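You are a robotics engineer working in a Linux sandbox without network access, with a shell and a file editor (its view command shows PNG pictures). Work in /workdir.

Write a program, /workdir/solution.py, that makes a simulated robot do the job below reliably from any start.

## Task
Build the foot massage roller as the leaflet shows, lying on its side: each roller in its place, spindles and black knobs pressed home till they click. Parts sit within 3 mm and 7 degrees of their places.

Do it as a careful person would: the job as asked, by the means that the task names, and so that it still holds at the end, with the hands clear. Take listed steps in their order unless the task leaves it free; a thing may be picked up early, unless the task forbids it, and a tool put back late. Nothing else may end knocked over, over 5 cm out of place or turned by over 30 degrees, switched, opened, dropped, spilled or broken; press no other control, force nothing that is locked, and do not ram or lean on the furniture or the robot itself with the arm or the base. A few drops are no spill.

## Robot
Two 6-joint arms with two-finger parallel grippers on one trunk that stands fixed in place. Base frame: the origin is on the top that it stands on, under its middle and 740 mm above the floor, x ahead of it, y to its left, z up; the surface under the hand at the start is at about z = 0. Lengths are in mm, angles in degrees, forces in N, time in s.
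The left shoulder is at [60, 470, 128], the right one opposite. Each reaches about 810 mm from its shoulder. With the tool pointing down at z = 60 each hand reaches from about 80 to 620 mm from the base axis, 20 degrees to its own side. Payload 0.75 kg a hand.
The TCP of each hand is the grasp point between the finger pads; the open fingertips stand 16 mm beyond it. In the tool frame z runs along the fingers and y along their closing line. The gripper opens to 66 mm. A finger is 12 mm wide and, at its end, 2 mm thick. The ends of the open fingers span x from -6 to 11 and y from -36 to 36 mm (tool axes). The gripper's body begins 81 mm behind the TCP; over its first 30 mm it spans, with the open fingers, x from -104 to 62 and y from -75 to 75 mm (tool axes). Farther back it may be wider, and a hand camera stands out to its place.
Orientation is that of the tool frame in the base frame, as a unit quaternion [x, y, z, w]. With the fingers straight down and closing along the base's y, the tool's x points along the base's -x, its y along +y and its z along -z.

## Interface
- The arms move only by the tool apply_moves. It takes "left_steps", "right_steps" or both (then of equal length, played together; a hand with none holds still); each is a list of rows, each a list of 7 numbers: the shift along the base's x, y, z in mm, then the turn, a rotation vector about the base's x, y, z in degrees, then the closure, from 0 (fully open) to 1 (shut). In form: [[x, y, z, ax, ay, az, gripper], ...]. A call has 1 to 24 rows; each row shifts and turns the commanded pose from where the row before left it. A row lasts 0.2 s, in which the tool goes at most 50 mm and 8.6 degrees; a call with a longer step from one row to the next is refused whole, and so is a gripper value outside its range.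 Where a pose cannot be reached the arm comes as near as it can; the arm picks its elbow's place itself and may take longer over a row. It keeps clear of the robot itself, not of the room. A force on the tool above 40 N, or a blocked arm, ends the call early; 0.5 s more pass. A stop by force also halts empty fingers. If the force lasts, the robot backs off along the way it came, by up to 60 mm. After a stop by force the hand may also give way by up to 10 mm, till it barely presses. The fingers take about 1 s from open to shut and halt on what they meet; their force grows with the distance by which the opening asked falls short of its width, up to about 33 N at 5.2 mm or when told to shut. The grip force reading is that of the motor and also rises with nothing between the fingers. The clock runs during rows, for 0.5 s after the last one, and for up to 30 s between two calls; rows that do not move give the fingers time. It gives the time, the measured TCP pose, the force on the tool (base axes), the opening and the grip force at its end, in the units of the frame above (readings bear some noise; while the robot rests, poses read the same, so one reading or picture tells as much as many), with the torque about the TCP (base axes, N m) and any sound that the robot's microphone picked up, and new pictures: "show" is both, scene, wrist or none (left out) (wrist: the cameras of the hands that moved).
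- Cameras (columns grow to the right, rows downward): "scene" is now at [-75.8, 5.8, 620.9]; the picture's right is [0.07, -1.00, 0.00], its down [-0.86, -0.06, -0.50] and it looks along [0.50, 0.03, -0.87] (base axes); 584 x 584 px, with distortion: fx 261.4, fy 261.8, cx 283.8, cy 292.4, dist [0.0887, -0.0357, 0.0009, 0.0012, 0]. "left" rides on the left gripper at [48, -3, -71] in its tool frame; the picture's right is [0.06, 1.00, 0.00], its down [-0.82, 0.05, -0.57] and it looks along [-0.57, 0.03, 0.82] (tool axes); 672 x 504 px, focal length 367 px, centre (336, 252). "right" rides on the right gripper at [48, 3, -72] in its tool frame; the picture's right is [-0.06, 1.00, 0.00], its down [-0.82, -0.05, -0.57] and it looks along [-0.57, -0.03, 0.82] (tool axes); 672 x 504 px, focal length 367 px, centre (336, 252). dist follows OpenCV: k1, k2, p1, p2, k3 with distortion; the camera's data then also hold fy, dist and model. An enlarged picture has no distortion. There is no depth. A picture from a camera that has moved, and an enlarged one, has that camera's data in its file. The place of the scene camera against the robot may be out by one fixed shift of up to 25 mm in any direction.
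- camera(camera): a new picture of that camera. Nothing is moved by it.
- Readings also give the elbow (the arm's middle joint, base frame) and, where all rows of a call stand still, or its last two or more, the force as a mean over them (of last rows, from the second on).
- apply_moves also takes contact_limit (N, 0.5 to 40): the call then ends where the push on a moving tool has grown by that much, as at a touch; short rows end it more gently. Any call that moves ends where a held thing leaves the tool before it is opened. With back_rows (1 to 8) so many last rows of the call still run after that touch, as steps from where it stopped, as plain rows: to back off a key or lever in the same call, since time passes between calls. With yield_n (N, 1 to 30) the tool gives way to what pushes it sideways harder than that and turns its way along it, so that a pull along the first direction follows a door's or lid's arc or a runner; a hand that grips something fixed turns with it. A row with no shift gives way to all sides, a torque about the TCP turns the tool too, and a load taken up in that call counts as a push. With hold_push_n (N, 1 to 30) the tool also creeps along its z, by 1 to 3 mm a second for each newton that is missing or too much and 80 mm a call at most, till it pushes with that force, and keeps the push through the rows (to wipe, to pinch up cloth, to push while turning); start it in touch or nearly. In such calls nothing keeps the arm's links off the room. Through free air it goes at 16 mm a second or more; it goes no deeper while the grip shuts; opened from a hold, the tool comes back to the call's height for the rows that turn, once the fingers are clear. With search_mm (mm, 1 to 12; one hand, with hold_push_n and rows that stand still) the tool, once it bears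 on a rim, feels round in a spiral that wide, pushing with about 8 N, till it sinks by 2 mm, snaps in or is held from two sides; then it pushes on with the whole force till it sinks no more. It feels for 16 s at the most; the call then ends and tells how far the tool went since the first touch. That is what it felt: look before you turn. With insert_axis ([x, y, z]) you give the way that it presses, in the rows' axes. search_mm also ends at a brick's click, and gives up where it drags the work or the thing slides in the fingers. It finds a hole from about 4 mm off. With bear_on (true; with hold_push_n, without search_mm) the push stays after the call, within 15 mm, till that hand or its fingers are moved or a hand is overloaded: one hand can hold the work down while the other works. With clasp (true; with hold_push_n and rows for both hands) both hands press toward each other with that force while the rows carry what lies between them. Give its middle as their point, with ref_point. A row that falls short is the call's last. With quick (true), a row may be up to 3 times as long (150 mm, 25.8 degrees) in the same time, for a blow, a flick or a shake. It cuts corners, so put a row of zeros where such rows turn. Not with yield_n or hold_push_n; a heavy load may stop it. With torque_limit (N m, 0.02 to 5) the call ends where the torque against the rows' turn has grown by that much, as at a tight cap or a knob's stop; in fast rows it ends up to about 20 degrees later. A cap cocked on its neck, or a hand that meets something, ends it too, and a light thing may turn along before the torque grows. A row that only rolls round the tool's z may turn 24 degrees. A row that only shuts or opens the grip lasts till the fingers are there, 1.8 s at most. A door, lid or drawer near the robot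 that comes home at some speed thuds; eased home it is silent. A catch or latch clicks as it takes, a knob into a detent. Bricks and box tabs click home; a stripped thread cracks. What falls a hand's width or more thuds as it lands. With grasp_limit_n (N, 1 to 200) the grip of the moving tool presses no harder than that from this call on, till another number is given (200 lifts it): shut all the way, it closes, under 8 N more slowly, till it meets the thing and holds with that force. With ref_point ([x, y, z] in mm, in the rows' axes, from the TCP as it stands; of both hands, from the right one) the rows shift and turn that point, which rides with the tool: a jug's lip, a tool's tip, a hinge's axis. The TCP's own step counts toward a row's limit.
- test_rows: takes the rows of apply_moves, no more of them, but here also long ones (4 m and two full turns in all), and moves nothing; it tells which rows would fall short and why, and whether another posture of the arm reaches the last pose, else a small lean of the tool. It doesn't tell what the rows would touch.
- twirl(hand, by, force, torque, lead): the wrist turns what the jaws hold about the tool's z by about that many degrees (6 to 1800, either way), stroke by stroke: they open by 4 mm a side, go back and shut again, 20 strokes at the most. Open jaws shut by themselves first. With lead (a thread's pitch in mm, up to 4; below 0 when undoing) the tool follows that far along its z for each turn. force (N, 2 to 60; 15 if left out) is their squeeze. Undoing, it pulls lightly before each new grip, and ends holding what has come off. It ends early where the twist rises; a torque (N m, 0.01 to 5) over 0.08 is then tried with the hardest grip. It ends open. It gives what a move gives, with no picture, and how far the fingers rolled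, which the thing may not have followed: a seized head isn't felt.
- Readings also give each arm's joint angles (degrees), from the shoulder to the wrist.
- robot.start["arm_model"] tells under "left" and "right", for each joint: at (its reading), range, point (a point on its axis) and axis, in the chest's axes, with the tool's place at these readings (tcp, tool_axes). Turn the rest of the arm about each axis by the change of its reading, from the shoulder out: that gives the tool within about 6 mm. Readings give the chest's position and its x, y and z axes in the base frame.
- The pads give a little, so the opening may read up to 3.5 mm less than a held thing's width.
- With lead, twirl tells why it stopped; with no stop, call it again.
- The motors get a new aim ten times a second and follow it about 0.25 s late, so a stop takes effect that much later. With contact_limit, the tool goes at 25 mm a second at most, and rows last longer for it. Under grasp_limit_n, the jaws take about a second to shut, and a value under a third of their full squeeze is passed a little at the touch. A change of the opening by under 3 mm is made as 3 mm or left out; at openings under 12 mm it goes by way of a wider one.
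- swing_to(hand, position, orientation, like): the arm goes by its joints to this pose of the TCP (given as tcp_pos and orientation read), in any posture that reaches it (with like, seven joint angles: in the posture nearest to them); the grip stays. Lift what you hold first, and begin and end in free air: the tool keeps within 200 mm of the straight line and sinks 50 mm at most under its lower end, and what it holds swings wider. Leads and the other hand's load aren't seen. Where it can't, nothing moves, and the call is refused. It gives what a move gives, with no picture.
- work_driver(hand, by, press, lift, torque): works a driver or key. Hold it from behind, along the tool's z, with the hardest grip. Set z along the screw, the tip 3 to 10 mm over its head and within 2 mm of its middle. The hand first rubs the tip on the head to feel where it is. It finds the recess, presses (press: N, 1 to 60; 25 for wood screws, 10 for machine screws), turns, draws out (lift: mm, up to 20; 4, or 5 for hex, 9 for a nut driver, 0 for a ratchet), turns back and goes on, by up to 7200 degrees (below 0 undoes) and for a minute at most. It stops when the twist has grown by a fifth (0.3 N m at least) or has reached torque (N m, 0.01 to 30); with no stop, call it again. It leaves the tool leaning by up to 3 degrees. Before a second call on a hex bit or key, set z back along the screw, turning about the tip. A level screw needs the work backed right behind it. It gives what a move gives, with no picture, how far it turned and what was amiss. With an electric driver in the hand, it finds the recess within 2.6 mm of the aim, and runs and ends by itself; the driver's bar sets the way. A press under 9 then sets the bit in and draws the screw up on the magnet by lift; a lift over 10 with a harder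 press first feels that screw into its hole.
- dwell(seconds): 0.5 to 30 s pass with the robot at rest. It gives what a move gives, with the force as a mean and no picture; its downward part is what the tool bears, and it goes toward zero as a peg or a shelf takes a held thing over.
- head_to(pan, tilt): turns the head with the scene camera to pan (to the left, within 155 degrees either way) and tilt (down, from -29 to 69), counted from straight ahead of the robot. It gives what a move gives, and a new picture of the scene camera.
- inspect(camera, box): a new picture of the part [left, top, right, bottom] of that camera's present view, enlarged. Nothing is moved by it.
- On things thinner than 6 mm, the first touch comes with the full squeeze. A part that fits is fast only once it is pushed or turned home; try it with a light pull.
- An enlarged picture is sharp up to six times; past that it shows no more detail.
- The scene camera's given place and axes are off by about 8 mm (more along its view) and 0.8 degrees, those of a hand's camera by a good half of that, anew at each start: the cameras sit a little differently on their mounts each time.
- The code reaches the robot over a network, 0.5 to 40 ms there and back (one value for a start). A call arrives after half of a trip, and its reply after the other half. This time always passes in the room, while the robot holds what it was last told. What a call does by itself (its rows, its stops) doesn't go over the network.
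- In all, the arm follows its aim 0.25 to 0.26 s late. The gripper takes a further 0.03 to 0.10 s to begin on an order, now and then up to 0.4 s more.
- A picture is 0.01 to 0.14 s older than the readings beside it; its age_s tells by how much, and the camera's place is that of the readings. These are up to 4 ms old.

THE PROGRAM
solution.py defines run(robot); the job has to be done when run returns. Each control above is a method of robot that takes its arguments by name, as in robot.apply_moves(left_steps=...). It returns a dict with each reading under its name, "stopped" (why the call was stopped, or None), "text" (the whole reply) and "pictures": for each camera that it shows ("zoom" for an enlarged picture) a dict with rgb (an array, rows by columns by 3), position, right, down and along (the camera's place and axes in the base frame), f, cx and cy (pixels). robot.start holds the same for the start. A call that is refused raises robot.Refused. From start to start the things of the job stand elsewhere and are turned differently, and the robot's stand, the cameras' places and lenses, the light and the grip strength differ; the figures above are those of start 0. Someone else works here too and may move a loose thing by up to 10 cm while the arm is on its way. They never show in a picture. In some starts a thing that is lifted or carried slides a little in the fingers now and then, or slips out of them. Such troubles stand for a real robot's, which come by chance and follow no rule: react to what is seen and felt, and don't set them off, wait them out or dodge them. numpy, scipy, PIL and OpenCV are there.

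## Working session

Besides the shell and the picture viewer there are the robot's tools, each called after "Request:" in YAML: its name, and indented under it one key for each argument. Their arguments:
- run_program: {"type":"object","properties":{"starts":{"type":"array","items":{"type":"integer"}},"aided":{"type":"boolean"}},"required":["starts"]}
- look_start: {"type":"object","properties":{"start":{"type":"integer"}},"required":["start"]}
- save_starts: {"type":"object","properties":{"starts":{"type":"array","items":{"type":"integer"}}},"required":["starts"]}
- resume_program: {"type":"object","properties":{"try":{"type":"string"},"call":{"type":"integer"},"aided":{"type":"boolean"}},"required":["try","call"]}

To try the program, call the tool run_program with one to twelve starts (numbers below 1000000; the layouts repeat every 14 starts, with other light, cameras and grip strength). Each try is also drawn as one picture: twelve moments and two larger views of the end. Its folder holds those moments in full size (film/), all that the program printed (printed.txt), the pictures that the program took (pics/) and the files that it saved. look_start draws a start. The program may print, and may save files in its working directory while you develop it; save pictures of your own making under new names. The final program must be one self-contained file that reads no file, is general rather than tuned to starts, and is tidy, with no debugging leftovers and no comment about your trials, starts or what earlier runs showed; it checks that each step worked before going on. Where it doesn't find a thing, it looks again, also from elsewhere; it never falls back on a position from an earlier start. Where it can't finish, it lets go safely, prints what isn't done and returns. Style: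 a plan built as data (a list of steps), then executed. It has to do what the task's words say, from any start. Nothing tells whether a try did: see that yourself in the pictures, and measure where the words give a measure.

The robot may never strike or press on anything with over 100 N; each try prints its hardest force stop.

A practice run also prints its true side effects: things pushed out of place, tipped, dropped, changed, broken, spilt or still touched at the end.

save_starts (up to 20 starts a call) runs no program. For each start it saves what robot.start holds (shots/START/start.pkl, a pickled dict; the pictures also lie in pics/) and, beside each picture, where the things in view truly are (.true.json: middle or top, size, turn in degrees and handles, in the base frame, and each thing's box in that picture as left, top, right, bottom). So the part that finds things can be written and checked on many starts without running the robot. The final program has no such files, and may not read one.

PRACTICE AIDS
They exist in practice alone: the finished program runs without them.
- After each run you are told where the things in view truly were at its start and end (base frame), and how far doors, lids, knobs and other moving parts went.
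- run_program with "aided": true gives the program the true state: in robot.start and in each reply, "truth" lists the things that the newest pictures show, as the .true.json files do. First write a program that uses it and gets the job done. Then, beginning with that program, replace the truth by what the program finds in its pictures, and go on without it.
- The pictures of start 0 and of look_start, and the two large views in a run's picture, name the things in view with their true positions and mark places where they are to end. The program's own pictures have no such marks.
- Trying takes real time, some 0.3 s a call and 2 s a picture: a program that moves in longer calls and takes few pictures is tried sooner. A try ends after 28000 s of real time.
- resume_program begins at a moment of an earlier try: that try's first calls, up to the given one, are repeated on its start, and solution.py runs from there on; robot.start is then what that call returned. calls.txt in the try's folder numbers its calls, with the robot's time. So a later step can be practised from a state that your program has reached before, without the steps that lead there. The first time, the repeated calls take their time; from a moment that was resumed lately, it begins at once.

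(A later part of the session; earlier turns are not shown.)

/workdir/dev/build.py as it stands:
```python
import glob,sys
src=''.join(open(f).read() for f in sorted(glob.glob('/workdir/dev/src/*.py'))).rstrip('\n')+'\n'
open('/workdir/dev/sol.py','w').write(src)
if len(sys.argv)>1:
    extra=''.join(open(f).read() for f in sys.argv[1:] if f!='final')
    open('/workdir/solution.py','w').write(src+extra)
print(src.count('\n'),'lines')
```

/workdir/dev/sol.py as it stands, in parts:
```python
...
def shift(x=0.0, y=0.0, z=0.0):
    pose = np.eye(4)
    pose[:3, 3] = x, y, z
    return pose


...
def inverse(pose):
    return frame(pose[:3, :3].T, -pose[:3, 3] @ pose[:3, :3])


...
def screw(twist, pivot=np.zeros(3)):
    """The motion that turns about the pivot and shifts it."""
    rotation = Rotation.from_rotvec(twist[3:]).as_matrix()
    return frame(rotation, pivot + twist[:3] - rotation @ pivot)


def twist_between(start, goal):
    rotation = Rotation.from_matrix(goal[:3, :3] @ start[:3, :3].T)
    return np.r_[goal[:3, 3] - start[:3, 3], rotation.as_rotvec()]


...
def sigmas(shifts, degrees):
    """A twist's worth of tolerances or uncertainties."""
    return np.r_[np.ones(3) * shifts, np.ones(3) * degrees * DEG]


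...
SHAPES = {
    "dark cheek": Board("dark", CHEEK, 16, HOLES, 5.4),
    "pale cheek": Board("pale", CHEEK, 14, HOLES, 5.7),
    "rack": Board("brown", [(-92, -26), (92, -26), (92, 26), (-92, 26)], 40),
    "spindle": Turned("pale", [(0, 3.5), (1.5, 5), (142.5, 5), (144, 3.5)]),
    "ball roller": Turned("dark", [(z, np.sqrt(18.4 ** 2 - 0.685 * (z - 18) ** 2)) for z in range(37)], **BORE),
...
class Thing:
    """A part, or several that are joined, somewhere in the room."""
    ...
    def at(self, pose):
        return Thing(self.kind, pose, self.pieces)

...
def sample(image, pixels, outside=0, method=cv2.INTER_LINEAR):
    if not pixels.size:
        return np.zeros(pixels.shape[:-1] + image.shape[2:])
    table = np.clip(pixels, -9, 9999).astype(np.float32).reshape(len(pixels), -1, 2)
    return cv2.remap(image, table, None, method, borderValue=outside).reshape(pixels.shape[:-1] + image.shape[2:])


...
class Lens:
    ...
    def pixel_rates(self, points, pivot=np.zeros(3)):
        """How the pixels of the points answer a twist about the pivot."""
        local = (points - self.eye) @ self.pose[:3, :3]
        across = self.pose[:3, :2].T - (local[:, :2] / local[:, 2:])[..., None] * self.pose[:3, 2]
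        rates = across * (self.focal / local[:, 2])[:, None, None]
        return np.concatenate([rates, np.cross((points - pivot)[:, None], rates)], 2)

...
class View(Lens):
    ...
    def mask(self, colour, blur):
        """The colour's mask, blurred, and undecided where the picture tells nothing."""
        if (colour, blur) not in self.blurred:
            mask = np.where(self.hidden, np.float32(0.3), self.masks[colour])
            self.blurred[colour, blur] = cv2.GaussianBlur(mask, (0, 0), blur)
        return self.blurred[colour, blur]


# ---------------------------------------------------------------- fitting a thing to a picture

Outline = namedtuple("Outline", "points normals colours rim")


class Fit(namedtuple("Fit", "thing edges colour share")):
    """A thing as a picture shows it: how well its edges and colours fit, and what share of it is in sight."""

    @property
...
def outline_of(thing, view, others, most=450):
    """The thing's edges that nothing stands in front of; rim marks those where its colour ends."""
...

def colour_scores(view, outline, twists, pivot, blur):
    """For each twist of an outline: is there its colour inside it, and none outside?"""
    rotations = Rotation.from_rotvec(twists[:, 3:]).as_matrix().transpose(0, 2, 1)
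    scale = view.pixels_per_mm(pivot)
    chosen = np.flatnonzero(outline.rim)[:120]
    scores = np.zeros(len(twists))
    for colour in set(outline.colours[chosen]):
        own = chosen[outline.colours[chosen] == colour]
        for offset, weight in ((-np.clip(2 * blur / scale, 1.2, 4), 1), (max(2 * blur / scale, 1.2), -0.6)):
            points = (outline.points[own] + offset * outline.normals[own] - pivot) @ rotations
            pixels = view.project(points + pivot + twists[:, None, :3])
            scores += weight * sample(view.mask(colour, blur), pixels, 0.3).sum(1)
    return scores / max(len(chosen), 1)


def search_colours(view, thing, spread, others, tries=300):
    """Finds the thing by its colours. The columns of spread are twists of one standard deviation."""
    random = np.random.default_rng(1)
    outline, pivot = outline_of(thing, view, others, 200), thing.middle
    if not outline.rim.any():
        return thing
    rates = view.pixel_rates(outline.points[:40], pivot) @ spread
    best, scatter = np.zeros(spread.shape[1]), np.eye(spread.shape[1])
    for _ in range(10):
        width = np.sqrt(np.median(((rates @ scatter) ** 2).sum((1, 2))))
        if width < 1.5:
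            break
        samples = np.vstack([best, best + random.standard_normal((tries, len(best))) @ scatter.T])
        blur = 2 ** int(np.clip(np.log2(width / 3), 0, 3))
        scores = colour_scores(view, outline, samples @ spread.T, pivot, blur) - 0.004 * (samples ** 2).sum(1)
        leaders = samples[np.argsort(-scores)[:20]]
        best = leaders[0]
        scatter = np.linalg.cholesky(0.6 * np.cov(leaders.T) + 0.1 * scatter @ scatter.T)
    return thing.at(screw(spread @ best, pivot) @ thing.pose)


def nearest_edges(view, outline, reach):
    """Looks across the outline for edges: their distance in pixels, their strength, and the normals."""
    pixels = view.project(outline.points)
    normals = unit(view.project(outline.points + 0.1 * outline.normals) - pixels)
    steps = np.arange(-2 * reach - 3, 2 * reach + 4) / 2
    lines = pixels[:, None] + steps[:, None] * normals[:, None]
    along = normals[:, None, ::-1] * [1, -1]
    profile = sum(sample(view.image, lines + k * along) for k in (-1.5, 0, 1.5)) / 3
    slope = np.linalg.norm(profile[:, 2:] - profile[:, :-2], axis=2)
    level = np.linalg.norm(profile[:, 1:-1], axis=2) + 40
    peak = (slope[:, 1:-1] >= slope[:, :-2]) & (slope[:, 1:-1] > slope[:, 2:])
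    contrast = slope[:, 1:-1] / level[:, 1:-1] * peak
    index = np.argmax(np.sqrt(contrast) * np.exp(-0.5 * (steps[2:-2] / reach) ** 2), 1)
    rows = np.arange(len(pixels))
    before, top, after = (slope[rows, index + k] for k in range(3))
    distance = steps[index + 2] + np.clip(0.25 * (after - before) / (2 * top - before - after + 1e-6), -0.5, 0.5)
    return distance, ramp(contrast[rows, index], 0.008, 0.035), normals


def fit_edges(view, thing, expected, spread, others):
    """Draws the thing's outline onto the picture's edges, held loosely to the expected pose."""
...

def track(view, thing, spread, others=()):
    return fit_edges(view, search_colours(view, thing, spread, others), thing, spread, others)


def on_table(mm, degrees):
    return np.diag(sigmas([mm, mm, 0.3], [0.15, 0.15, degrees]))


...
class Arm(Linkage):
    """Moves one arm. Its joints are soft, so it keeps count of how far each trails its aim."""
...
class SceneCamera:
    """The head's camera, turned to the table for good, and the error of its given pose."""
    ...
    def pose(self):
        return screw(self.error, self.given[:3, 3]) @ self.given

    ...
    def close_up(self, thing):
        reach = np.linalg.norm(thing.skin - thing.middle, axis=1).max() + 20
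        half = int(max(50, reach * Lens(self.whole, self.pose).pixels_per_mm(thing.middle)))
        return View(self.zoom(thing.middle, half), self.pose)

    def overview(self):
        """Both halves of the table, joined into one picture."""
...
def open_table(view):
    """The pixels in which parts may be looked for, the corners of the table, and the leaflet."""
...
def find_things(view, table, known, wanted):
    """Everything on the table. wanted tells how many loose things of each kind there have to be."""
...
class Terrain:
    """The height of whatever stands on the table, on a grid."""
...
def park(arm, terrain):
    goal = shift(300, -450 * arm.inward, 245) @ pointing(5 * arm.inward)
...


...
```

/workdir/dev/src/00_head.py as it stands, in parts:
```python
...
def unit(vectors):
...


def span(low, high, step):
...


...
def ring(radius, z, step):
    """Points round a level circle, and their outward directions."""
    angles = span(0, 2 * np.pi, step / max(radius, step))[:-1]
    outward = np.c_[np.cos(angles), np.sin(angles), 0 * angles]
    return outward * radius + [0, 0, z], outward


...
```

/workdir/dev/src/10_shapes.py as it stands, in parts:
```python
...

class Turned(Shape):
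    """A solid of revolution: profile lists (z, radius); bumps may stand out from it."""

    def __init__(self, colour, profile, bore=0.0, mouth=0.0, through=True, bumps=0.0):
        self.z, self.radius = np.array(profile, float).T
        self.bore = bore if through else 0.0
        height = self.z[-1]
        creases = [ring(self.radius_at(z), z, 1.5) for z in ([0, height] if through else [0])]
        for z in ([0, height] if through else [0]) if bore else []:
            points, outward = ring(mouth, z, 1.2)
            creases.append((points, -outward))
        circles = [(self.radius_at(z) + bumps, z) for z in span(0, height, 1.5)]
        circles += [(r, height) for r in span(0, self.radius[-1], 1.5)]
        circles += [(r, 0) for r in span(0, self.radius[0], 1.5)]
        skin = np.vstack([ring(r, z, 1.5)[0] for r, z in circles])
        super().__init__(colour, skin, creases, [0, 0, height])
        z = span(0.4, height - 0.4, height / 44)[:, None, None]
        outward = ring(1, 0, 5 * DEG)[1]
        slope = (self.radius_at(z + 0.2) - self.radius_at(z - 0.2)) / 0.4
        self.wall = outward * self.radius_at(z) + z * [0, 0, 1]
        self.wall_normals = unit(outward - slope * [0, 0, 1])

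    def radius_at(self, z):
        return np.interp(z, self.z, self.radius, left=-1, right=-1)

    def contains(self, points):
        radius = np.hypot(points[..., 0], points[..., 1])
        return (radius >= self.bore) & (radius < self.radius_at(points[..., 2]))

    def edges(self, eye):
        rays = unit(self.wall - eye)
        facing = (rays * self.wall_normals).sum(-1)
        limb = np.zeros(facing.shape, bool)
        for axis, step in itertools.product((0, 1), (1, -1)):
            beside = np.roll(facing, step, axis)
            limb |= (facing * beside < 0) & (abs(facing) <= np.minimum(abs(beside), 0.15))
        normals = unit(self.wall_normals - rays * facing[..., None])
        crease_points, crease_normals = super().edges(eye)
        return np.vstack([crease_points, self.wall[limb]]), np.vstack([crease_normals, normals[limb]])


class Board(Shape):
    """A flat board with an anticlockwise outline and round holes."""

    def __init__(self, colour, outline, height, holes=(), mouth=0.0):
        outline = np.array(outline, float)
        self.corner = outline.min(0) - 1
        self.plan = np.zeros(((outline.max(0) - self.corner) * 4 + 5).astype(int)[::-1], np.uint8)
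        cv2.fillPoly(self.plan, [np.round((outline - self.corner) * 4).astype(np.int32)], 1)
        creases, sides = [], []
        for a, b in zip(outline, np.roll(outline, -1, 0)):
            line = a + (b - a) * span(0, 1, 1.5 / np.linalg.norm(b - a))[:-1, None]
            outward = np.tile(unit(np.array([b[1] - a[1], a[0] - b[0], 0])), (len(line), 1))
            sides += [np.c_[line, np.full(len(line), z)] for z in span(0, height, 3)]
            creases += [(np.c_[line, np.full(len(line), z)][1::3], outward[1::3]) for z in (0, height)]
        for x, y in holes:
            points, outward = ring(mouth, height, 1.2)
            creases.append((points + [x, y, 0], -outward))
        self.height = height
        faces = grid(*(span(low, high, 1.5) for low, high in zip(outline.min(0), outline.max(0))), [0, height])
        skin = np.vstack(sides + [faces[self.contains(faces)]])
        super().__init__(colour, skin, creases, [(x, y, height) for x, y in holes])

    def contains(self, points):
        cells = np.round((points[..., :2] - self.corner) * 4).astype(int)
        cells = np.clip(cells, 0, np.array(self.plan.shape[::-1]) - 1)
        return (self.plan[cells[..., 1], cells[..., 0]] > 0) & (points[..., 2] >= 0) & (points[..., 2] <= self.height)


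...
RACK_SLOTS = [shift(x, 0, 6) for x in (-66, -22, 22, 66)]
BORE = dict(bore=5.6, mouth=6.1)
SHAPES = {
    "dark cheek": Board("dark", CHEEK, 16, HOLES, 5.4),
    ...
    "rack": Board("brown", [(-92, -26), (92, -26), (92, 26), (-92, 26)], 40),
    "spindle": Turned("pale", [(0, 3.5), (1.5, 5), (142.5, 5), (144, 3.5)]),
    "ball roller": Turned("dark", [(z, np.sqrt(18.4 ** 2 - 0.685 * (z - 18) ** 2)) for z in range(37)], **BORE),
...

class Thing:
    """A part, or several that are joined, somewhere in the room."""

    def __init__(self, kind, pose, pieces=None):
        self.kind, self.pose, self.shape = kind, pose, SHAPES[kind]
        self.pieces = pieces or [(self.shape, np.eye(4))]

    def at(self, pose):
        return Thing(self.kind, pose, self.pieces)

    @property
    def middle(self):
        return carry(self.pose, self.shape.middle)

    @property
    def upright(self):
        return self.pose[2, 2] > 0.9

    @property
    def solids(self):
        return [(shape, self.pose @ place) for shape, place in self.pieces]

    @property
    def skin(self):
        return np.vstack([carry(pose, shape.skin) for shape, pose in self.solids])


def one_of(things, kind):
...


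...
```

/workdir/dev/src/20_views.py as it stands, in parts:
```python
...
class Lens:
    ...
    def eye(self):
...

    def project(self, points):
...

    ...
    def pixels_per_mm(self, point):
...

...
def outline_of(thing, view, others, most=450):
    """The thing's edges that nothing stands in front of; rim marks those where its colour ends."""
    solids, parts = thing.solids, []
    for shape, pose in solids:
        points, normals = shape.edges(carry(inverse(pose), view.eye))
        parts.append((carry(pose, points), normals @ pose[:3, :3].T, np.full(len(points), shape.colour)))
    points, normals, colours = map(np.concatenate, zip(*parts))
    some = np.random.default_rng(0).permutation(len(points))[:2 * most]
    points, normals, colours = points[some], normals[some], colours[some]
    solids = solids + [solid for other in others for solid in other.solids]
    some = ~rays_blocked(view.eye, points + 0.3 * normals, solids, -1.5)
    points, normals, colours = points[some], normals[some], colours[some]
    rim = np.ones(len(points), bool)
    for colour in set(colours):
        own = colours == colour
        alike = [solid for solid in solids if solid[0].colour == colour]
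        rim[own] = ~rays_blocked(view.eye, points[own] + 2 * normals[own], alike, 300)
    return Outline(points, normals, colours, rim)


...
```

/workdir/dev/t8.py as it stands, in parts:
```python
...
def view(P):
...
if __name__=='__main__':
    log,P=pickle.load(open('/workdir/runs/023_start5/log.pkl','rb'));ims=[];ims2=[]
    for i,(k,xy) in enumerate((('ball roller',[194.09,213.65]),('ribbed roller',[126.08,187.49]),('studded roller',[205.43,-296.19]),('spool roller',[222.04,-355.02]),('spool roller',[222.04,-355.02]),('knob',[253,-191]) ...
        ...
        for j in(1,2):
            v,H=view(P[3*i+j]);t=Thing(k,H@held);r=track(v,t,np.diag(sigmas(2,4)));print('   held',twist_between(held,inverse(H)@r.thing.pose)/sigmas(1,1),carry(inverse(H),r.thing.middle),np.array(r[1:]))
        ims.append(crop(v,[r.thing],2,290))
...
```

View /workdir/dev/m1.png

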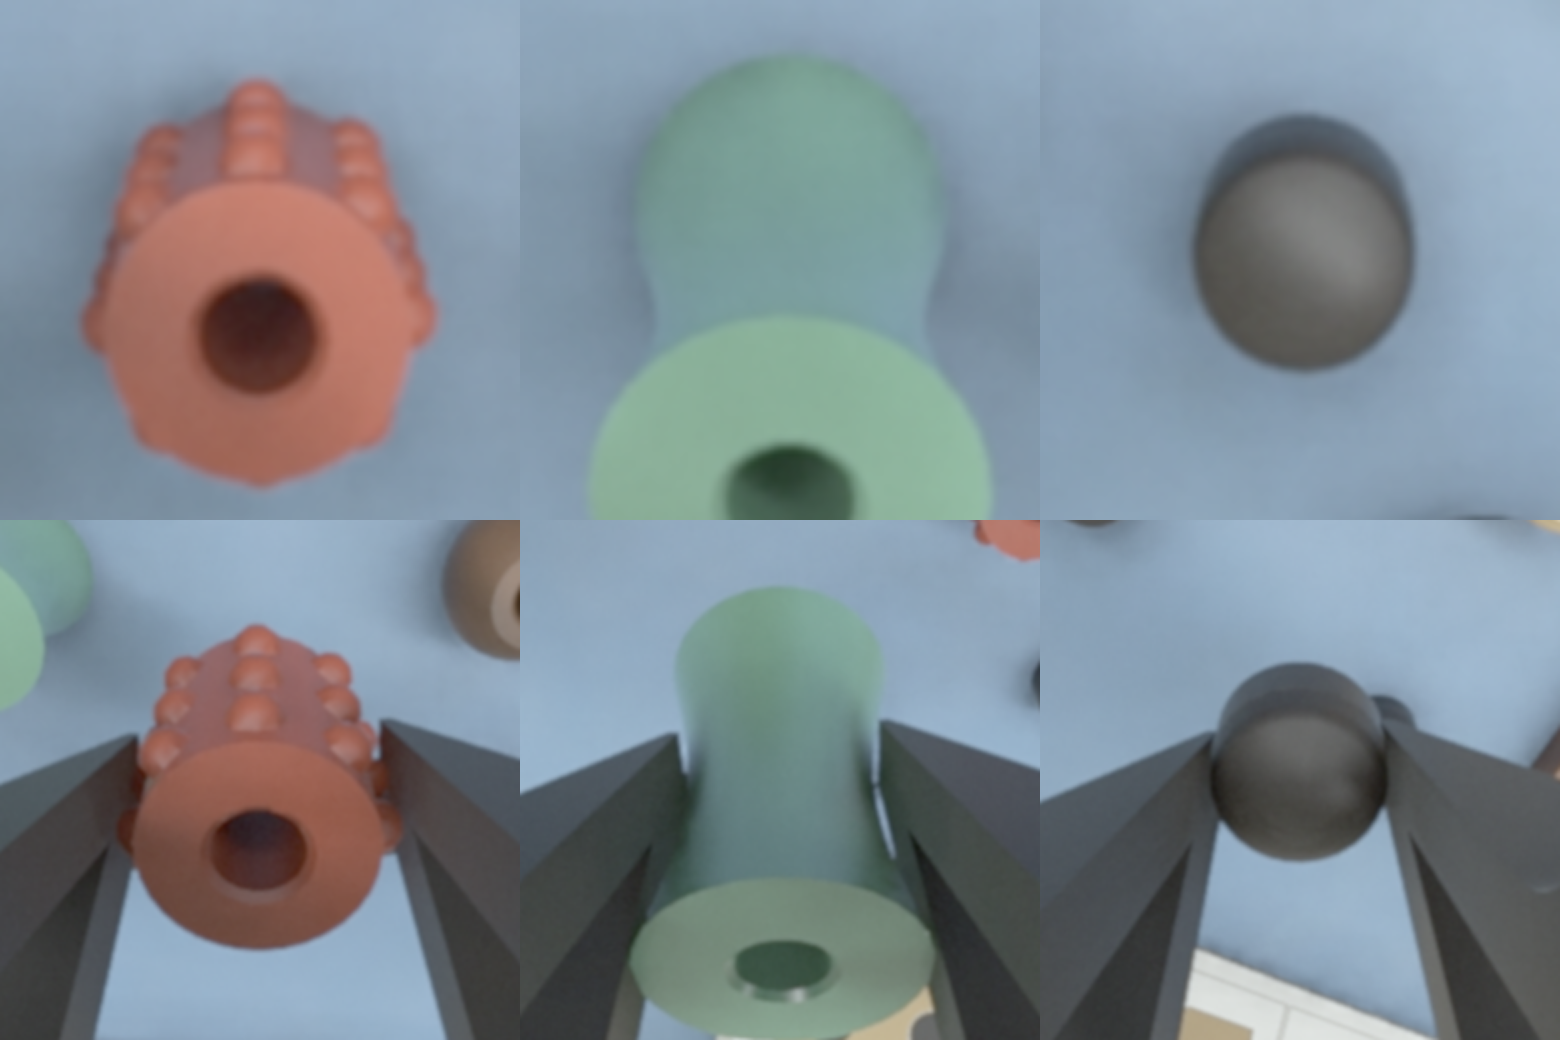

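```bash
cd /workdir/dev && grep -h -A12 '"end knob"' ../shots/0/pics/*scene.true.json | tr -d ' \n' | cut -c1-400; echo; python3 - <<'E'
import re
p='/workdir/dev/src/10_shapes.py';s=open(p).read()
a=s.index('class Turned(Shape):');b=s.index('class Board(Shape):')
s=s[:a]+'''class Turned(Shape):
    """A solid of revolution: profile lists (z, radius), rims its sharp edges; bumps may stand out from it."""

    def __init__(self, colour, profile, rims, bore=0.0, bumps=0.0):
        profile = np.array(profile, float)
        self.z, self.radius = profile.T
        self.bore, self.bumps, height = bore, bumps, self.z[-1]
        creases = [ring(radius, z, 0.7) for z, radius in rims]
        creases = [(points, outward if radius > 0 else outward) for (points, outward), (_, radius) in zip(creases, rims)]
        circles = [(self.radius_at(z) + bumps, z) for z in span(0, height, 1.5)]
        circles += [(r, height) for r in span(0, self.radius[-1], 1.5)]
        circles += [(r, 0) for r in span(0, self.radius[0], 1.5)]
        skin = np.vstack([ring(r, z, 1.5)[0] for r, z in circles])
        super().__init__(colour, skin, creases, [0, 0, height])
        lengths = np.r_[0, np.cumsum(np.linalg.norm(np.diff(profile, axis=0), axis=1))]
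        steps = span(0, lengths[-1], lengths[-1] / 500)
        self.wall = np.c_[np.interp(steps, lengths, self.z), np.interp(steps, lengths, self.radius)]
        slopes = cv2.GaussianBlur(np.gradient(self.wall, axis=0), (1, 0), 0, sigmaY=7, borderType=cv2.BORDER_REPLICATE)
        self.wall_normals = unit(slopes[:, ::-1] * [-1, 1])

    def radius_at(self, z):
        return np.interp(z, self.z, self.radius, left=-1, right=-1)

    def contains(self, points):
        radius = np.hypot(points[..., 0], points[..., 1])
        return (radius >= self.bore) & (radius < self.radius_at(points[..., 2]))

    def edges(self, eye):
        """The sharp edges, and the lines along which the view grazes the wall."""
        (z, radius), (up, out) = self.wall.T, self.wall_normals.T
        cosine = (radius * out + (z - eye[2]) * up) / (np.hypot(*eye[:2]) * out + 1e-9)
        grazed = np.flatnonzero((abs(cosine) < 1) & (self.bumps == 0))
        angles = np.arctan2(eye[1], eye[0]) + np.outer([1, -1], np.arccos(cosine[grazed])).ravel()
        outward, both = np.c_[np.cos(angles), np.sin(angles)], np.tile(grazed, 2)
        points, normals = super().edges(eye)
        return (np.vstack([points, np.c_[outward * radius[both, None], z[both]]]),
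                np.vstack([normals, np.c_[outward * out[both, None], up[both]]]))


class Roller(Turned):
    def __init__(self, colour, height, radius, bumps=0.0):
        rims = [(0, radius(0)), (height, radius(height)), (1, -5.6), (height - 1, -5.6)]
        super().__init__(colour, [(z, radius(z)) for z in span(0, height, 0.5)], rims, 5.6, bumps)


'''+s[b:]
s=s.replace('''        creases = [ring(radius, z, 0.7) for z, radius in rims]
        creases = [(points, outward if radius > 0 else outward) for (points, outward), (_, radius) in zip(creases, rims)]
''','''        creases = [ring(radius, z, 0.7) for z, radius in rims]
''')
s=s.replace('''            points, outward = ring(mouth, height, 1.2)
            creases.append((points + [x, y, 0], -outward))
''','''            points, outward = ring(-mouth, height, 0.7)
            creases.append((points + [x, y, 0], outward))
''')
a=s.index('    "spindle": Turned');b=s.index('}\n\n\nclass Thing')
s=s[:a]+'''    "spindle": Turned("pale", [(0, 3.5), (1.5, 5), (142.5, 5), (144, 3.5)], [(0, 3.5), (144, 3.5)]),
    "ball roller": Roller("dark", 36, lambda z: np.sqrt(18.4 ** 2 - 0.685 * (z - 18) ** 2)),
    "ribbed roller": Roller("pale", 36, lambda z: 14.3 + 2.7 * abs(np.sin(np.pi * z / 18))),
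    "studded roller": Roller("red", 36, lambda z: 14.2, bumps=2.8),
    "spool roller": Roller("green", 54, lambda z: 13 + 4 * (z / 27 - 1) ** 2),
    "knob": Turned("black", [(0, 12)] + [(14 + 6 * np.sin(a), 12 * np.cos(a)) for a in span(0, 1.5, 0.1)],
                   [(0, 12), (0, -5.5), (14, 12)]),
'''+s[b:]
s=s.replace('BORE = dict(bore=5.6, mouth=6.1)\n','')
open(p,'w').write(s)
p='/workdir/dev/src/00_head.py';s=open(p).read()
s=s.replace('''    """Points round a level circle, and their outward directions."""
    angles = span(0, 2 * np.pi, step / max(radius, step))[:-1]''','''    """Points round a level circle, and their outward directions; a bore has a radius below zero."""
    angles = span(0, 2 * np.pi, step / max(abs(radius), step))[:-1]''')
open(p,'w').write(s)
p='/workdir/dev/src/20_views.py';s=open(p).read()
s=s.replace('''    some = np.random.default_rng(0).permutation(len(points))[:2 * most]
''','''    cells = np.c_[view.project(points) / max(1.2 * view.pixels_per_mm(thing.middle), 2), points @ view.pose[:3, 2] / 12]
    some = np.unique(np.floor(cells) @ [1e8, 1e4, 1], return_index=True)[1]
    some = np.random.default_rng(0).permutation(some)[:2 * most]
''')
open(p,'w').write(s)
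E
python3 build.py && python3 t8.py
```

```text
{"time_s":0.0,"things":[{"name":"darkcheek","centre":[242.0,9.0,8.0],"size":[200.0,55.0,16.0],"yaw":-96.0,"tilt":0,"foot_top_z":[0.0,16.0],"box":[244,288,321,318]},{"name":"palecheek","centre":[130.0,3.0,7.0],"size":[200.0,55.0,14.0],"yaw":-86.0,"tilt":0,"foot_top_z":[0.0,14.0],"box":[239,331,323,355]},{"name":"ballroller","centre":[153.0,159.0,18.0],"size":[37.0,37.0,36.0],"yaw":-69.0,"tilt":0,"f

1138 lines
ball roller hover [-0.47 -0.18  0.15] [0.98 0.75 1.  ]
   held [-1.13  0.84  0.56  0.25 -1.57 -0.01] [-0.4  -0.7  -4.92] [0.76 0.83 0.83]
   held [-0.86  0.96  0.29 -0.04 -1.42  0.2 ] [-0.17 -0.68 -5.19] [0.79 0.69 0.83]
ribbed roller hover [-0.68  0.37 -0.07] [0.69 0.93 0.97]
   held [ 0.5  -0.32 -0.7  -0.31  0.58  0.13] [-1.07 -0.79 -6.14] [0.85 0.97 0.74]
   held [ 0.28 -0.24 -0.51 -0.45  0.43  0.14] [-1.24 -0.75 -5.98] [0.78 0.94 0.74]
studded roller hover [ 1.   -0.29 -0.04] [0.72 0.66 1.  ]
   held [ 0.13 -0.11  0.46  0.09  0.35  0.01] [-0.89 -0.35 -6.29] [0.88 0.77 0.87]
   held [ 0.   -0.09  0.63  0.06  0.3  -0.02] [-1.   -0.33 -6.13] [0.85 0.8  0.86]
spool roller hover [ 2.3  -1.33 -0.04] [0.94 0.95 1.  ]
   held [-0.03  2.54  0.23 -0.14  0.14  0.03] [-1.59  0.   10.66] [0.9 0.9 0.8]
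   held [-0.14  2.52  0.39 -0.1   0.12 -0.1 ] [-1.69 -0.   10.82] [0.87 0.85 0.8 ]
spool roller hover [ 2.45  1.36 -0.04] [0.92 0.93 1.  ]
   held [ 0.44 -0.39  0.32  1.82  4.47 -0.5 ] [-5.97  0.48 -5.23] [0.53 0.95 0.65]
   held [ 1.33  0.14 -0.16  1.42  8.38  0.06] [-6.79  0.75 -5.05] [0.46 0.89 0.66]
knob hover [ 0.02 -0.42 -0.01] [0.5 0.6 1. ]
   held [-1.39 -1.74 -0.42  0.49  0.67  0.09] [-0.78 -1.85 -6.82] [0.38 0.32 0.64]
   held [-1.49 -0.21  1.55  0.35 -6.09 -0.2 ] [ 0.3  -0.36 -4.82] [0.86 0.76 0.64]
```

View /workdir/dev/m1.png

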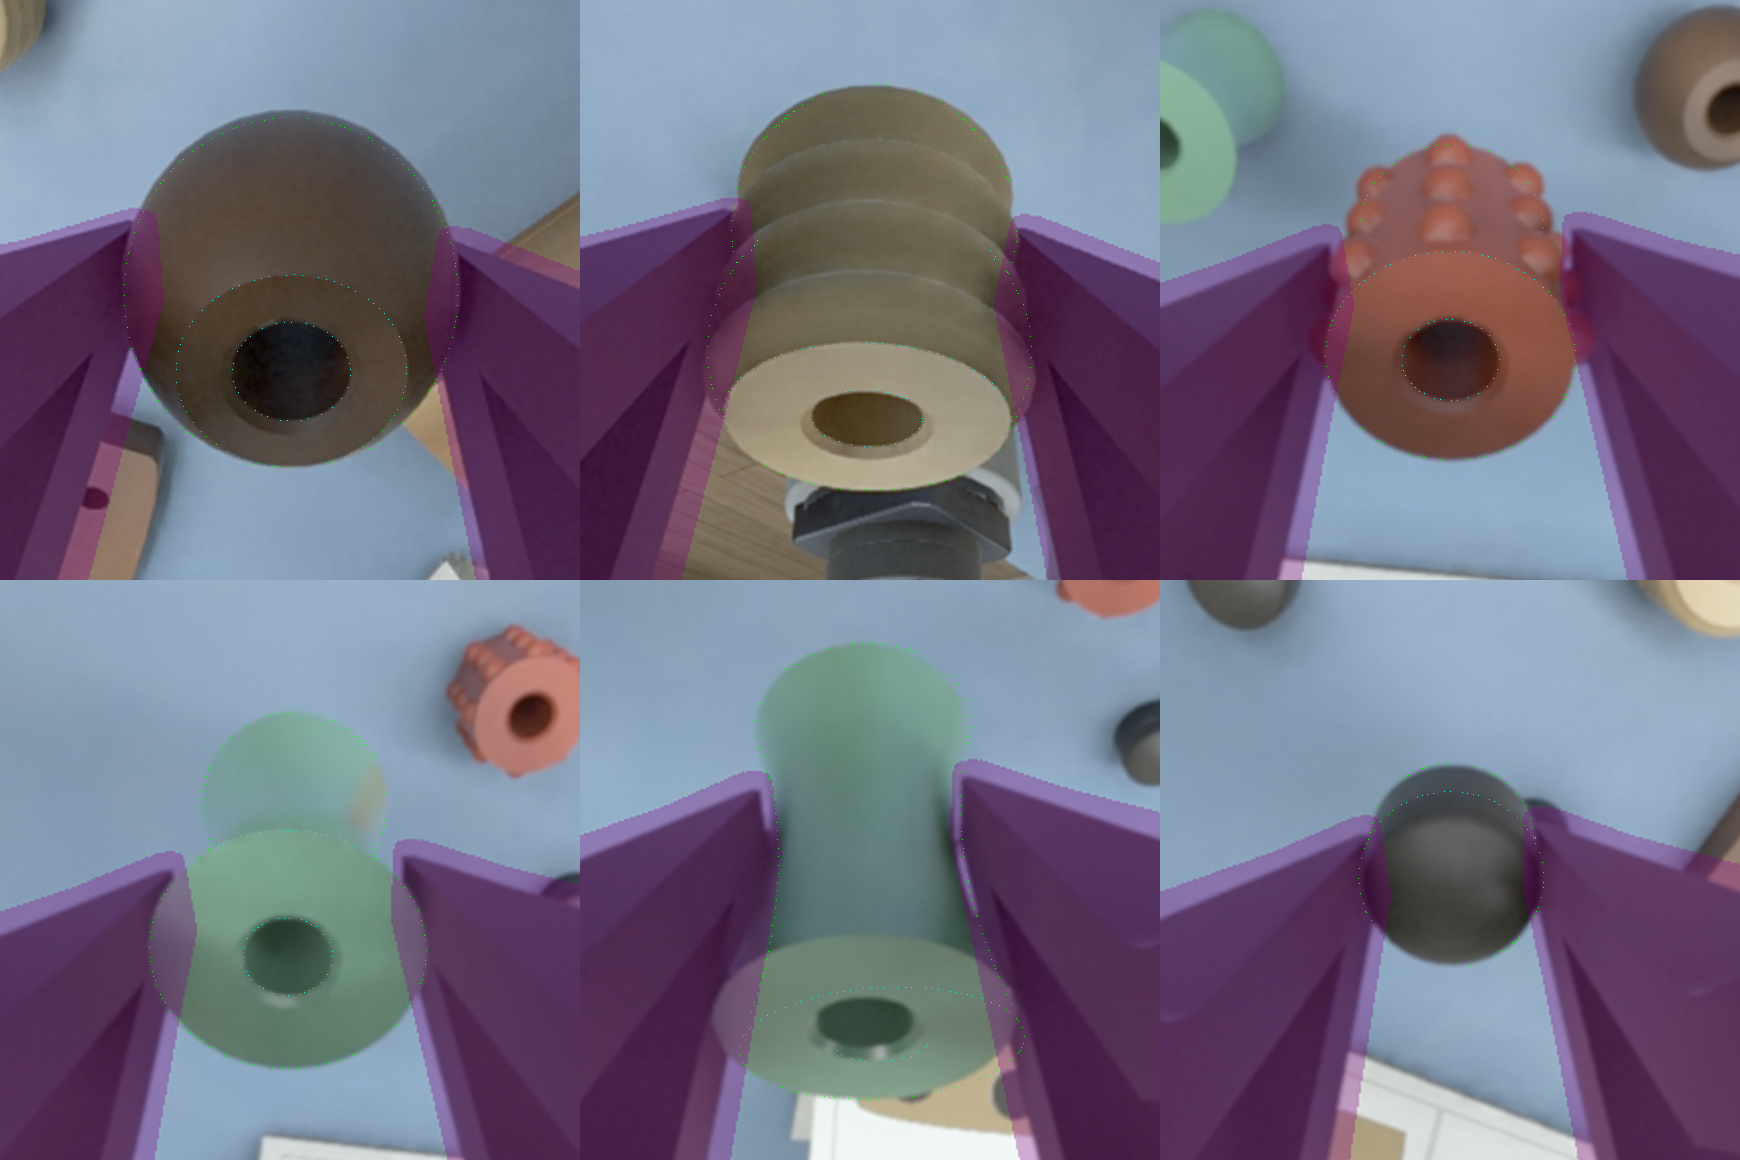

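```bash
cd /workdir/dev && python3 - <<'E'
p='/workdir/dev/src/20_views.py';s=open(p).read()
s=s.replace('''        return self.blurred[colour, blur]

''','''        return self.blurred[colour, blur]

    def near_edges(self, blur):
        """One on the picture's edges, fading to zero beside them."""
        if blur not in self.blurred:
            edges = cv2.Canny(np.uint8(np.log(self.image / 40 + 1).clip(0, 2.1) * 120), 10, 24, L2gradient=True)
            distance = cv2.distanceTransform(np.uint8(edges == 0), cv2.DIST_L2, 3)
            self.blurred[blur] = np.where(self.hidden, np.float32(0.4), np.exp(-0.5 * (distance / (1.5 * blur)) ** 2))
        return self.blurred[blur]

''')
a=s.index('def colour_scores');b=s.index('def nearest_edges')
s=s[:a]+'''def swept(view, points, twists, pivot):
    """The pixels of the points after each of the twists."""
    rotations = Rotation.from_rotvec(twists[:, 3:]).as_matrix().transpose(0, 2, 1)
    return view.project((points - pivot) @ rotations + pivot + twists[:, None, :3])


def colour_scores(view, outline, twists, pivot, blur):
    """For each twist of an outline: is there its colour inside it, and none outside?"""
    reach = max(2 * blur / view.pixels_per_mm(pivot), 1.2)
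    chosen = np.flatnonzero(outline.rim)[:120]
    scores = np.zeros(len(twists))
    for colour in set(outline.colours[chosen]):
        own = chosen[outline.colours[chosen] == colour]
        for offset, weight in ((-min(reach, 4), 1), (reach, -0.6)):
            pixels = swept(view, outline.points[own] + offset * outline.normals[own], twists, pivot)
            scores += weight * sample(view.mask(colour, blur), pixels, 0.3).sum(1)
    return scores / max(len(chosen), 1)


def search(view, thing, spread, others, tries=300, seed=0):
    """Finds the thing roughly, by colours and edges. The columns of spread are twists of one standard deviation."""
    random = np.random.default_rng(seed)
    outline, pivot = outline_of(thing, view, others, 200), thing.middle
    if not outline.rim.any():
        return thing
    rates = view.pixel_rates(outline.points[:40], pivot) @ spread
    best, scatter = np.zeros(spread.shape[1]), np.eye(spread.shape[1])
    for _ in range(12):
        width = np.sqrt(np.median(((rates @ scatter) ** 2).sum((1, 2))))
        if width < 1.5:
            break
        samples = np.vstack([best, best + random.standard_normal((tries, len(best))) @ scatter.T])
        twists, blur = samples @ spread.T, 2 ** int(np.clip(np.log2(width / 3), 0, 3))
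        scores = colour_scores(view, outline, twists, pivot, blur) - 0.004 * (samples ** 2).sum(1)
        scores += 0.7 * sample(view.near_edges(blur), swept(view, outline.points[:120], twists, pivot), 0.4).mean(1)
        leaders = samples[np.argsort(-scores)[:20]]
        best = leaders[0]
        scatter = np.linalg.cholesky(0.6 * np.cov(leaders.T) + 0.1 * scatter @ scatter.T)
    return thing.at(screw(spread @ best, pivot) @ thing.pose)


'''+s[b:]
s=s.replace('''def track(view, thing, spread, others=()):
    return fit_edges(view, search_colours(view, thing, spread, others), thing, spread, others)
''','''def track(view, thing, spread, others=(), searches=1):
    """The best fit of a thing that is about where it is expected."""
    guesses = (search(view, thing, spread, others, 300 * searches, seed) for seed in range(searches))
    return max((fit_edges(view, guess, thing, spread, others) for guess in guesses), key=lambda fit: fit.merit)
''')
open(p,'w').write(s)
E
sed -i 's/search_colours/search/g' src/*.py; sed -i 's/r=track(v,t,np.diag(sigmas(2,4)))/t0=time.time();r=track(v,t,np.diag(sigmas(2,4)),(),3);print(round(time.time()-t0,2),end="")/' t8.py; python3 build.py && python3 t8.py
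cat > t10.py <<'E'
from t8 import *
import sol
log,P=pickle.load(open('/workdir/runs/023_start5/log.pkl','rb'))
def ev(k,i,xy):
    v,H=view(P[3*i]);t=Thing(k,shift(*xy));r=track(v,t,on_table(3,0),(),2);out=[r.edges];t=r.thing;v,H=view(P[3*i+1]);held=inverse(H)@t.pose;tw=[]
    for j in(1,2):
        v,H=view(P[3*i+j]);t=Thing(k,H@held);r=track(v,t,np.diag(sigmas(1.5,1.5)),(),2);out.append(r.edges);tw.append(twist_between(held,inverse(H)@r.thing.pose)/sigmas(1,1))
    return np.array(out),tw[1]
for sh,top,r in itertools.product((12,13,14,15,16),(18,19,20,21),(12,)):
    SHAPES['knob']=Turned("black", [(0, r)] + [(sh + (top-sh) * np.sin(a), r * np.cos(a)) for a in span(0, 1.5, 0.1)],[(0, r), (0, -5.5), (sh, r)])
    print(sh,top,r,*ev('knob',5,[253,-191]))
for R,e,pw in itertools.product((18.3,18.5),(10.5,11,11.5),(2,2.3)):
    SHAPES['ball roller']=Roller("dark", 36, lambda z: np.sqrt(R**2-(R*R-e*e)*abs(z/18-1)**pw))
    print(R,e,pw,*ev('ball roller',0,[194.09,213.65]))
E
python3 t10.py; python3 -c "
import json,glob
for f in glob.glob('/workdir/shots/0/pics/*.true.json'):
  for t in json.load(open(f))['things']:
    if 'knob' in t['name']: print(t)
" | head -2
```

```text
1153 lines
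ball roller hover [-0.47 -0.19  0.15] [0.98 0.75 1.  ]
0.17   held [ 0.33  0.66 -0.25  0.43 -0.05 -0.01] [ 0.59 -0.83 -5.73] [0.96 0.63 0.84]
0.19   held [ 0.55  0.85 -0.38  0.09  0.16 -0.05] [ 0.74 -0.75 -5.86] [0.96 0.67 0.83]
ribbed roller hover [-0.67  0.38 -0.05] [0.69 0.93 0.97]
0.16   held [ 0.44 -0.16 -0.64 -0.52  0.54  0.12] [-1.11 -0.69 -6.11] [0.85 0.97 0.73]
0.17   held [ 0.8  -0.36 -1.   -0.25  0.78  0.17] [-0.82 -0.81 -6.44] [0.81 0.95 0.74]
studded roller hover [ 0.99 -0.28 -0.04] [0.69 0.65 1.  ]
0.13   held [ 0.13 -0.07  0.45  0.    0.35 -0.06] [-0.89 -0.32 -6.3 ] [0.88 0.77 0.85]
0.14   held [-0.02 -0.11  0.63  0.08  0.29 -0.07] [-1.01 -0.33 -6.12] [0.87 0.8  0.86]
spool roller hover [ 2.3  -1.33 -0.04] [0.93 0.95 1.  ]
0.17   held [-0.03  2.54  0.23 -0.13  0.14  0.02] [-1.59  0.   10.66] [0.9  0.91 0.79]
0.17   held [-0.14  2.52  0.4  -0.09  0.12 -0.1 ] [-1.69  0.   10.82] [0.86 0.85 0.8 ]
spool roller hover [ 2.45  1.36 -0.05] [0.92 0.94 1.  ]
0.17   held [-0.06 -0.22  0.06 -0.09  0.14  0.02] [-4.52 -0.28 -6.12] [0.91 0.99 0.57]
0.17   held [-0.1  -0.24  0.11 -0.11  0.15 -0.03] [-4.57 -0.3  -6.07] [0.93 0.98 0.57]
knob hover [-0.46  0.46 -0.  ] [0.48 0.57 1.  ]
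0.12   held [-1.86  1.18 -0.63 -0.76  0.15 -0.02] [-1.37  1.83 -7.03] [0.33 0.44 0.6 ]
0.12   held [-1.3  -1.17  1.56  0.02 -6.07  0.12] [ 0.27 -0.38 -4.81] [0.86 0.76 0.65]
12 18 12 [0.67 0.48 0.62] [-0.18 -0.8   0.5   0.05 -0.1   0.  ]
12 19 12 [0.67 0.67 0.66] [-0.29 -0.83  0.93  0.13 -0.16  0.01]
12 20 12 [0.66 0.67 0.67] [-0.37 -0.8   1.53  0.05 -0.36  0.  ]
12 21 12 [0.64 0.65 0.58] [ 0.91 -0.39  0.42  0.09 -0.25  0.  ]
13 18 12 [0.57 0.38 0.67] [ 0.19 -0.36 -0.04  0.07  0.58  0.  ]
13 19 12 [0.57 0.39 0.59] [-0.27 -0.88 -0.21  0.27  0.42  0.01]
13 20 12 [0.58 0.6  0.53] [-0.38 -0.81 -0.27  0.22  0.49  0.01]
13 21 12 [0.56 0.63 0.51] [ 0.22 -0.38 -0.07  0.17  0.42  0.01]
14 18 12 [0.52 0.7  0.73] [-1.21 -1.07  1.82 -0.15  0.42  0.02]
14 19 12 [0.5  0.32 0.66] [-0.63 -0.98 -0.26 -0.16  0.15  0.01]
14 20 12 [0.53 0.39 0.64] [-0.74 -0.06 -0.27 -0.15  0.21  0.  ]
14 21 12 [0.5  0.31 0.58] [-0.62 -0.98 -0.27 -0.06  0.19  0.01]
15 18 12 [0.48 0.47 0.53] [ 0.06 -0.35  0.22 -0.06 -0.73  0.  ]
15 19 12 [0.47 0.5  0.5 ] [ 0.04 -0.32  0.2  -0.03 -0.66  0.  ]
15 20 12 [0.47 0.3  0.63] [-1.07  0.07 -0.18 -0.12 -0.71 -0.  ]
15 21 12 [0.47 0.29 0.62] [-0.95 -1.12 -0.19 -0.03 -0.68  0.01]
16 18 12 [0.47 0.55 0.49] [-1.36  0.15 -0.17  0.1  -1.16 -0.  ]
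16 19 12 [0.46 0.53 0.38] [ 0.67  0.75  0.2   0.06 -0.3  -0.01]
16 20 12 [0.45 0.29 0.46] [-1.39  0.13 -0.31  0.07 -0.71 -0.  ]
16 21 12 [0.44 0.32 0.59] [-1.38  0.15 -0.28  0.28 -0.89 -0.01]
18.3 10.5 2 [0.81 0.89 0.9 ] [ 0.58  0.94 -0.89 -0.06 -0.52 -0.01]
18.3 10.5 2.3 [0.83 0.77 0.83] [ 0.23  0.91 -0.89 -0.06 -0.81 -0.01]
18.3 11 2 [0.92 0.94 0.92] [ 0.81  0.89 -0.24  0.06  0.91 -0.  ]
18.3 11 2.3 [0.92 0.91 0.92] [ 0.38  0.89  0.24  0.09  0.83 -0.  ]
18.3 11.5 2 [0.69 0.68 0.62] [-1.23  0.47  2.02  0.55  0.38  0.01]
18.3 11.5 2.3 [0.67 0.73 0.68] [-1.08  0.88  2.1   0.14  0.78 -0.  ]
18.5 10.5 2 [0.83 0.82 0.55] [-0.66  0.81  0.27  0.27 -0.75  0.  ]
18.5 10.5 2.3 [0.74 0.5  0.77] [ 0.13  0.88 -0.34  0.04 -0.7  -0.01]
18.5 11 2 [0.94 0.94 0.94] [ 0.55  0.86 -0.11  0.07  0.72 -0.01]
18.5 11 2.3 [0.85 0.89 0.89] [ 0.28  0.88  0.19  0.12  0.43 -0.  ]
18.5 11.5 2 [0.69 0.72 0.66] [-1.14  0.65  1.92  0.34  0.44  0.01]
18.5 11.5 2.3 [0.58 0.71 0.72] [-1.09  0.86  2.39  0.19  0.71  0.  ]
{'name': 'end knob', 'centre': [352.0, -105.0, 10.0], 'size': [24.0, 24.0, 19.0], 'yaw': -111.0, 'tilt': 0, 'foot_top_z': [0.0, 19.0], 'box': [320, 266, 329, 275]}
{'name': 'end knob', 'centre': [352.0, -105.0, 10.0], 'size': [24.0, 24.0, 19.0], 'yaw': -111.0, 'tilt': 0, 'foot_top_z': [0.0, 19.0], 'box': [484, 103, 513, 130]}
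```

```bash
cd /workdir/dev && python3 - <<'E'
s=open('t10.py').read()
s=s[:s.index('for sh,top')]+'''
for sh,top,r,pw in itertools.product((10,10.5,11,11.5),(19,),(11.7,12),(1,0.8,1.2)):
    SHAPES['knob']=Turned("black", [(0, r)] + [(sh + (top-sh) * np.sin(a)**pw, r * np.cos(a)**pw) for a in span(0, 1.5, 0.1)],[(0, r), (0, -5.5), (sh, r)])
    print(sh,top,r,pw,*ev('knob',5,[253,-191]))
'''
open('t10.py','w').write(s)
E
python3 t10.py
```

```text
10 19 11.7 1 [0.78 0.49 0.76] [ 0.74 -0.4  -1.89  0.04  0.07  0.01]
10 19 11.7 0.8 [0.84 0.9  0.88] [ 0.36 -0.45 -0.65  0.07 -0.5   0.  ]
10 19 11.7 1.2 [0.63 0.55 0.57] [ 0.89  0.09  0.45  0.12 -0.26 -0.  ]
10 19 12 1 [0.84 0.91 0.88] [ 0.37 -0.39 -0.86 -0.05 -0.61 -0.  ]
10 19 12 0.8 [0.82 0.92 0.94] [-0.09 -0.41  0.74 -0.09 -0.68 -0.  ]
10 19 12 1.2 [0.8  0.5  0.68] [ 0.38 -0.28 -0.75  0.13 -0.51  0.01]
10.5 19 11.7 1 [0.77 0.47 0.72] [ 0.67 -0.41 -1.65  0.08  0.36  0.  ]
10.5 19 11.7 0.8 [0.84 0.86 0.79] [ 0.26 -0.48 -0.22  0.11 -0.23  0.  ]
10.5 19 11.7 1.2 [0.69 0.45 0.69] [ 0.14 -0.49  0.31  0.01 -0.78 -0.  ]
10.5 19 12 1 [0.8  0.87 0.8 ] [ 0.21 -0.41 -0.39 -0.15 -0.62 -0.  ]
10.5 19 12 0.8 [0.75 0.92 0.92] [-0.16 -0.41  1.01 -0.1  -0.92 -0.  ]
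10.5 19 12 1.2 [0.79 0.52 0.67] [ 0.28 -0.3  -0.35  0.1  -0.07  0.01]
11 19 11.7 1 [0.78 0.47 0.71] [ 0.57 -0.44 -1.23  0.02  0.31 -0.  ]
11 19 11.7 0.8 [0.85 0.75 0.71] [ 0.11 -0.49  0.26  0.05 -0.03  0.  ]
11 19 11.7 1.2 [0.72 0.42 0.62] [ 0.73 -0.38 -1.86  0.1   0.39  0.01]
11 19 12 1 [0.78 0.75 0.74] [ 0.05 -0.43  0.23 -0.06 -0.07  0.  ]
11 19 12 0.8 [0.72 0.87 0.84] [-0.01 -0.44  1.1  -0.22 -1.01 -0.01]
11 19 12 1.2 [0.78 0.43 0.67] [ 0.3  -0.39 -0.53  0.03  0.08  0.01]
11.5 19 11.7 1 [0.76 0.45 0.69] [ 0.42 -0.45 -0.67  0.01  0.21  0.  ]
11.5 19 11.7 0.8 [0.83 0.69 0.7 ] [-0.03 -0.52  0.6   0.09 -0.11  0.  ]
11.5 19 11.7 1.2 [0.75 0.43 0.66] [ 0.68 -0.41 -1.61  0.04  0.29  0.01]
11.5 19 12 1 [0.75 0.69 0.64] [-0.11 -0.4   0.67 -0.05 -0.11 -0.  ]
11.5 19 12 0.8 [0.67 0.82 0.68] [ 0.39 -0.43  0.9  -0.15 -0.63 -0.  ]
11.5 19 12 1.2 [0.76 0.64 0.67] [ 0.22 -0.41 -0.42 -0.01  0.05  0.  ]
```

```bash
cd /workdir/dev && python3 - <<'E'
p='/workdir/dev/src/10_shapes.py';s=open(p).read()
s=s.replace('np.sqrt(18.4 ** 2 - 0.685 * (z - 18) ** 2)','np.sqrt(18.4 ** 2 - 0.672 * (z - 18) ** 2)')
a=s.index('    "knob": Turned');b=s.index('}\n\n\nclass Thing')
s=s[:a]+'''    "knob": Turned("black", [(0, 12)] + [(10 + 9 * np.sin(a) ** 0.9, 12 * np.cos(a) ** 0.9) for a in span(0, 1.5, 0.1)],
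                   [(0, 12), (0, -5.5), (10, 12)]),
'''+s[b:]
open(p,'w').write(s)
E
cat > exp/f3.py <<'E'


def run(robot):
    import pickle,time
    np.set_printoptions(precision=2,suppress=True,linewidth=200)
    arms=[Arm(robot,s) for s in ('left','right')]
    for a in arms: park(a,Terrain([],150))
    c=SceneCamera(robot);Z=[];z=c.zoom
    def zoom(*a): Z.append(z(*a));return Z[-1]
    c.zoom=zoom
    W={"dark cheek":1,"pale cheek":1,"rack":1,"spindle":4,"ball roller":3,"ribbed roller":3,"studded roller":3,"spool roller":2,"knob":4}
    v=c.overview();table,corners,leaf=open_table(v);T=find_things(v,table,[],W)
    print(len(T),[t.kind for t in T if not t.upright])
    if one_of(T,'rack'): c.close_up(one_of(T,'rack').at(shift(z=40)@one_of(T,'rack').pose))
    pickle.dump((robot.start,c.whole,Z),open('log.pkl','wb'))
E
python3 build.py exp/f3.py
```

```text
1153 lines
```

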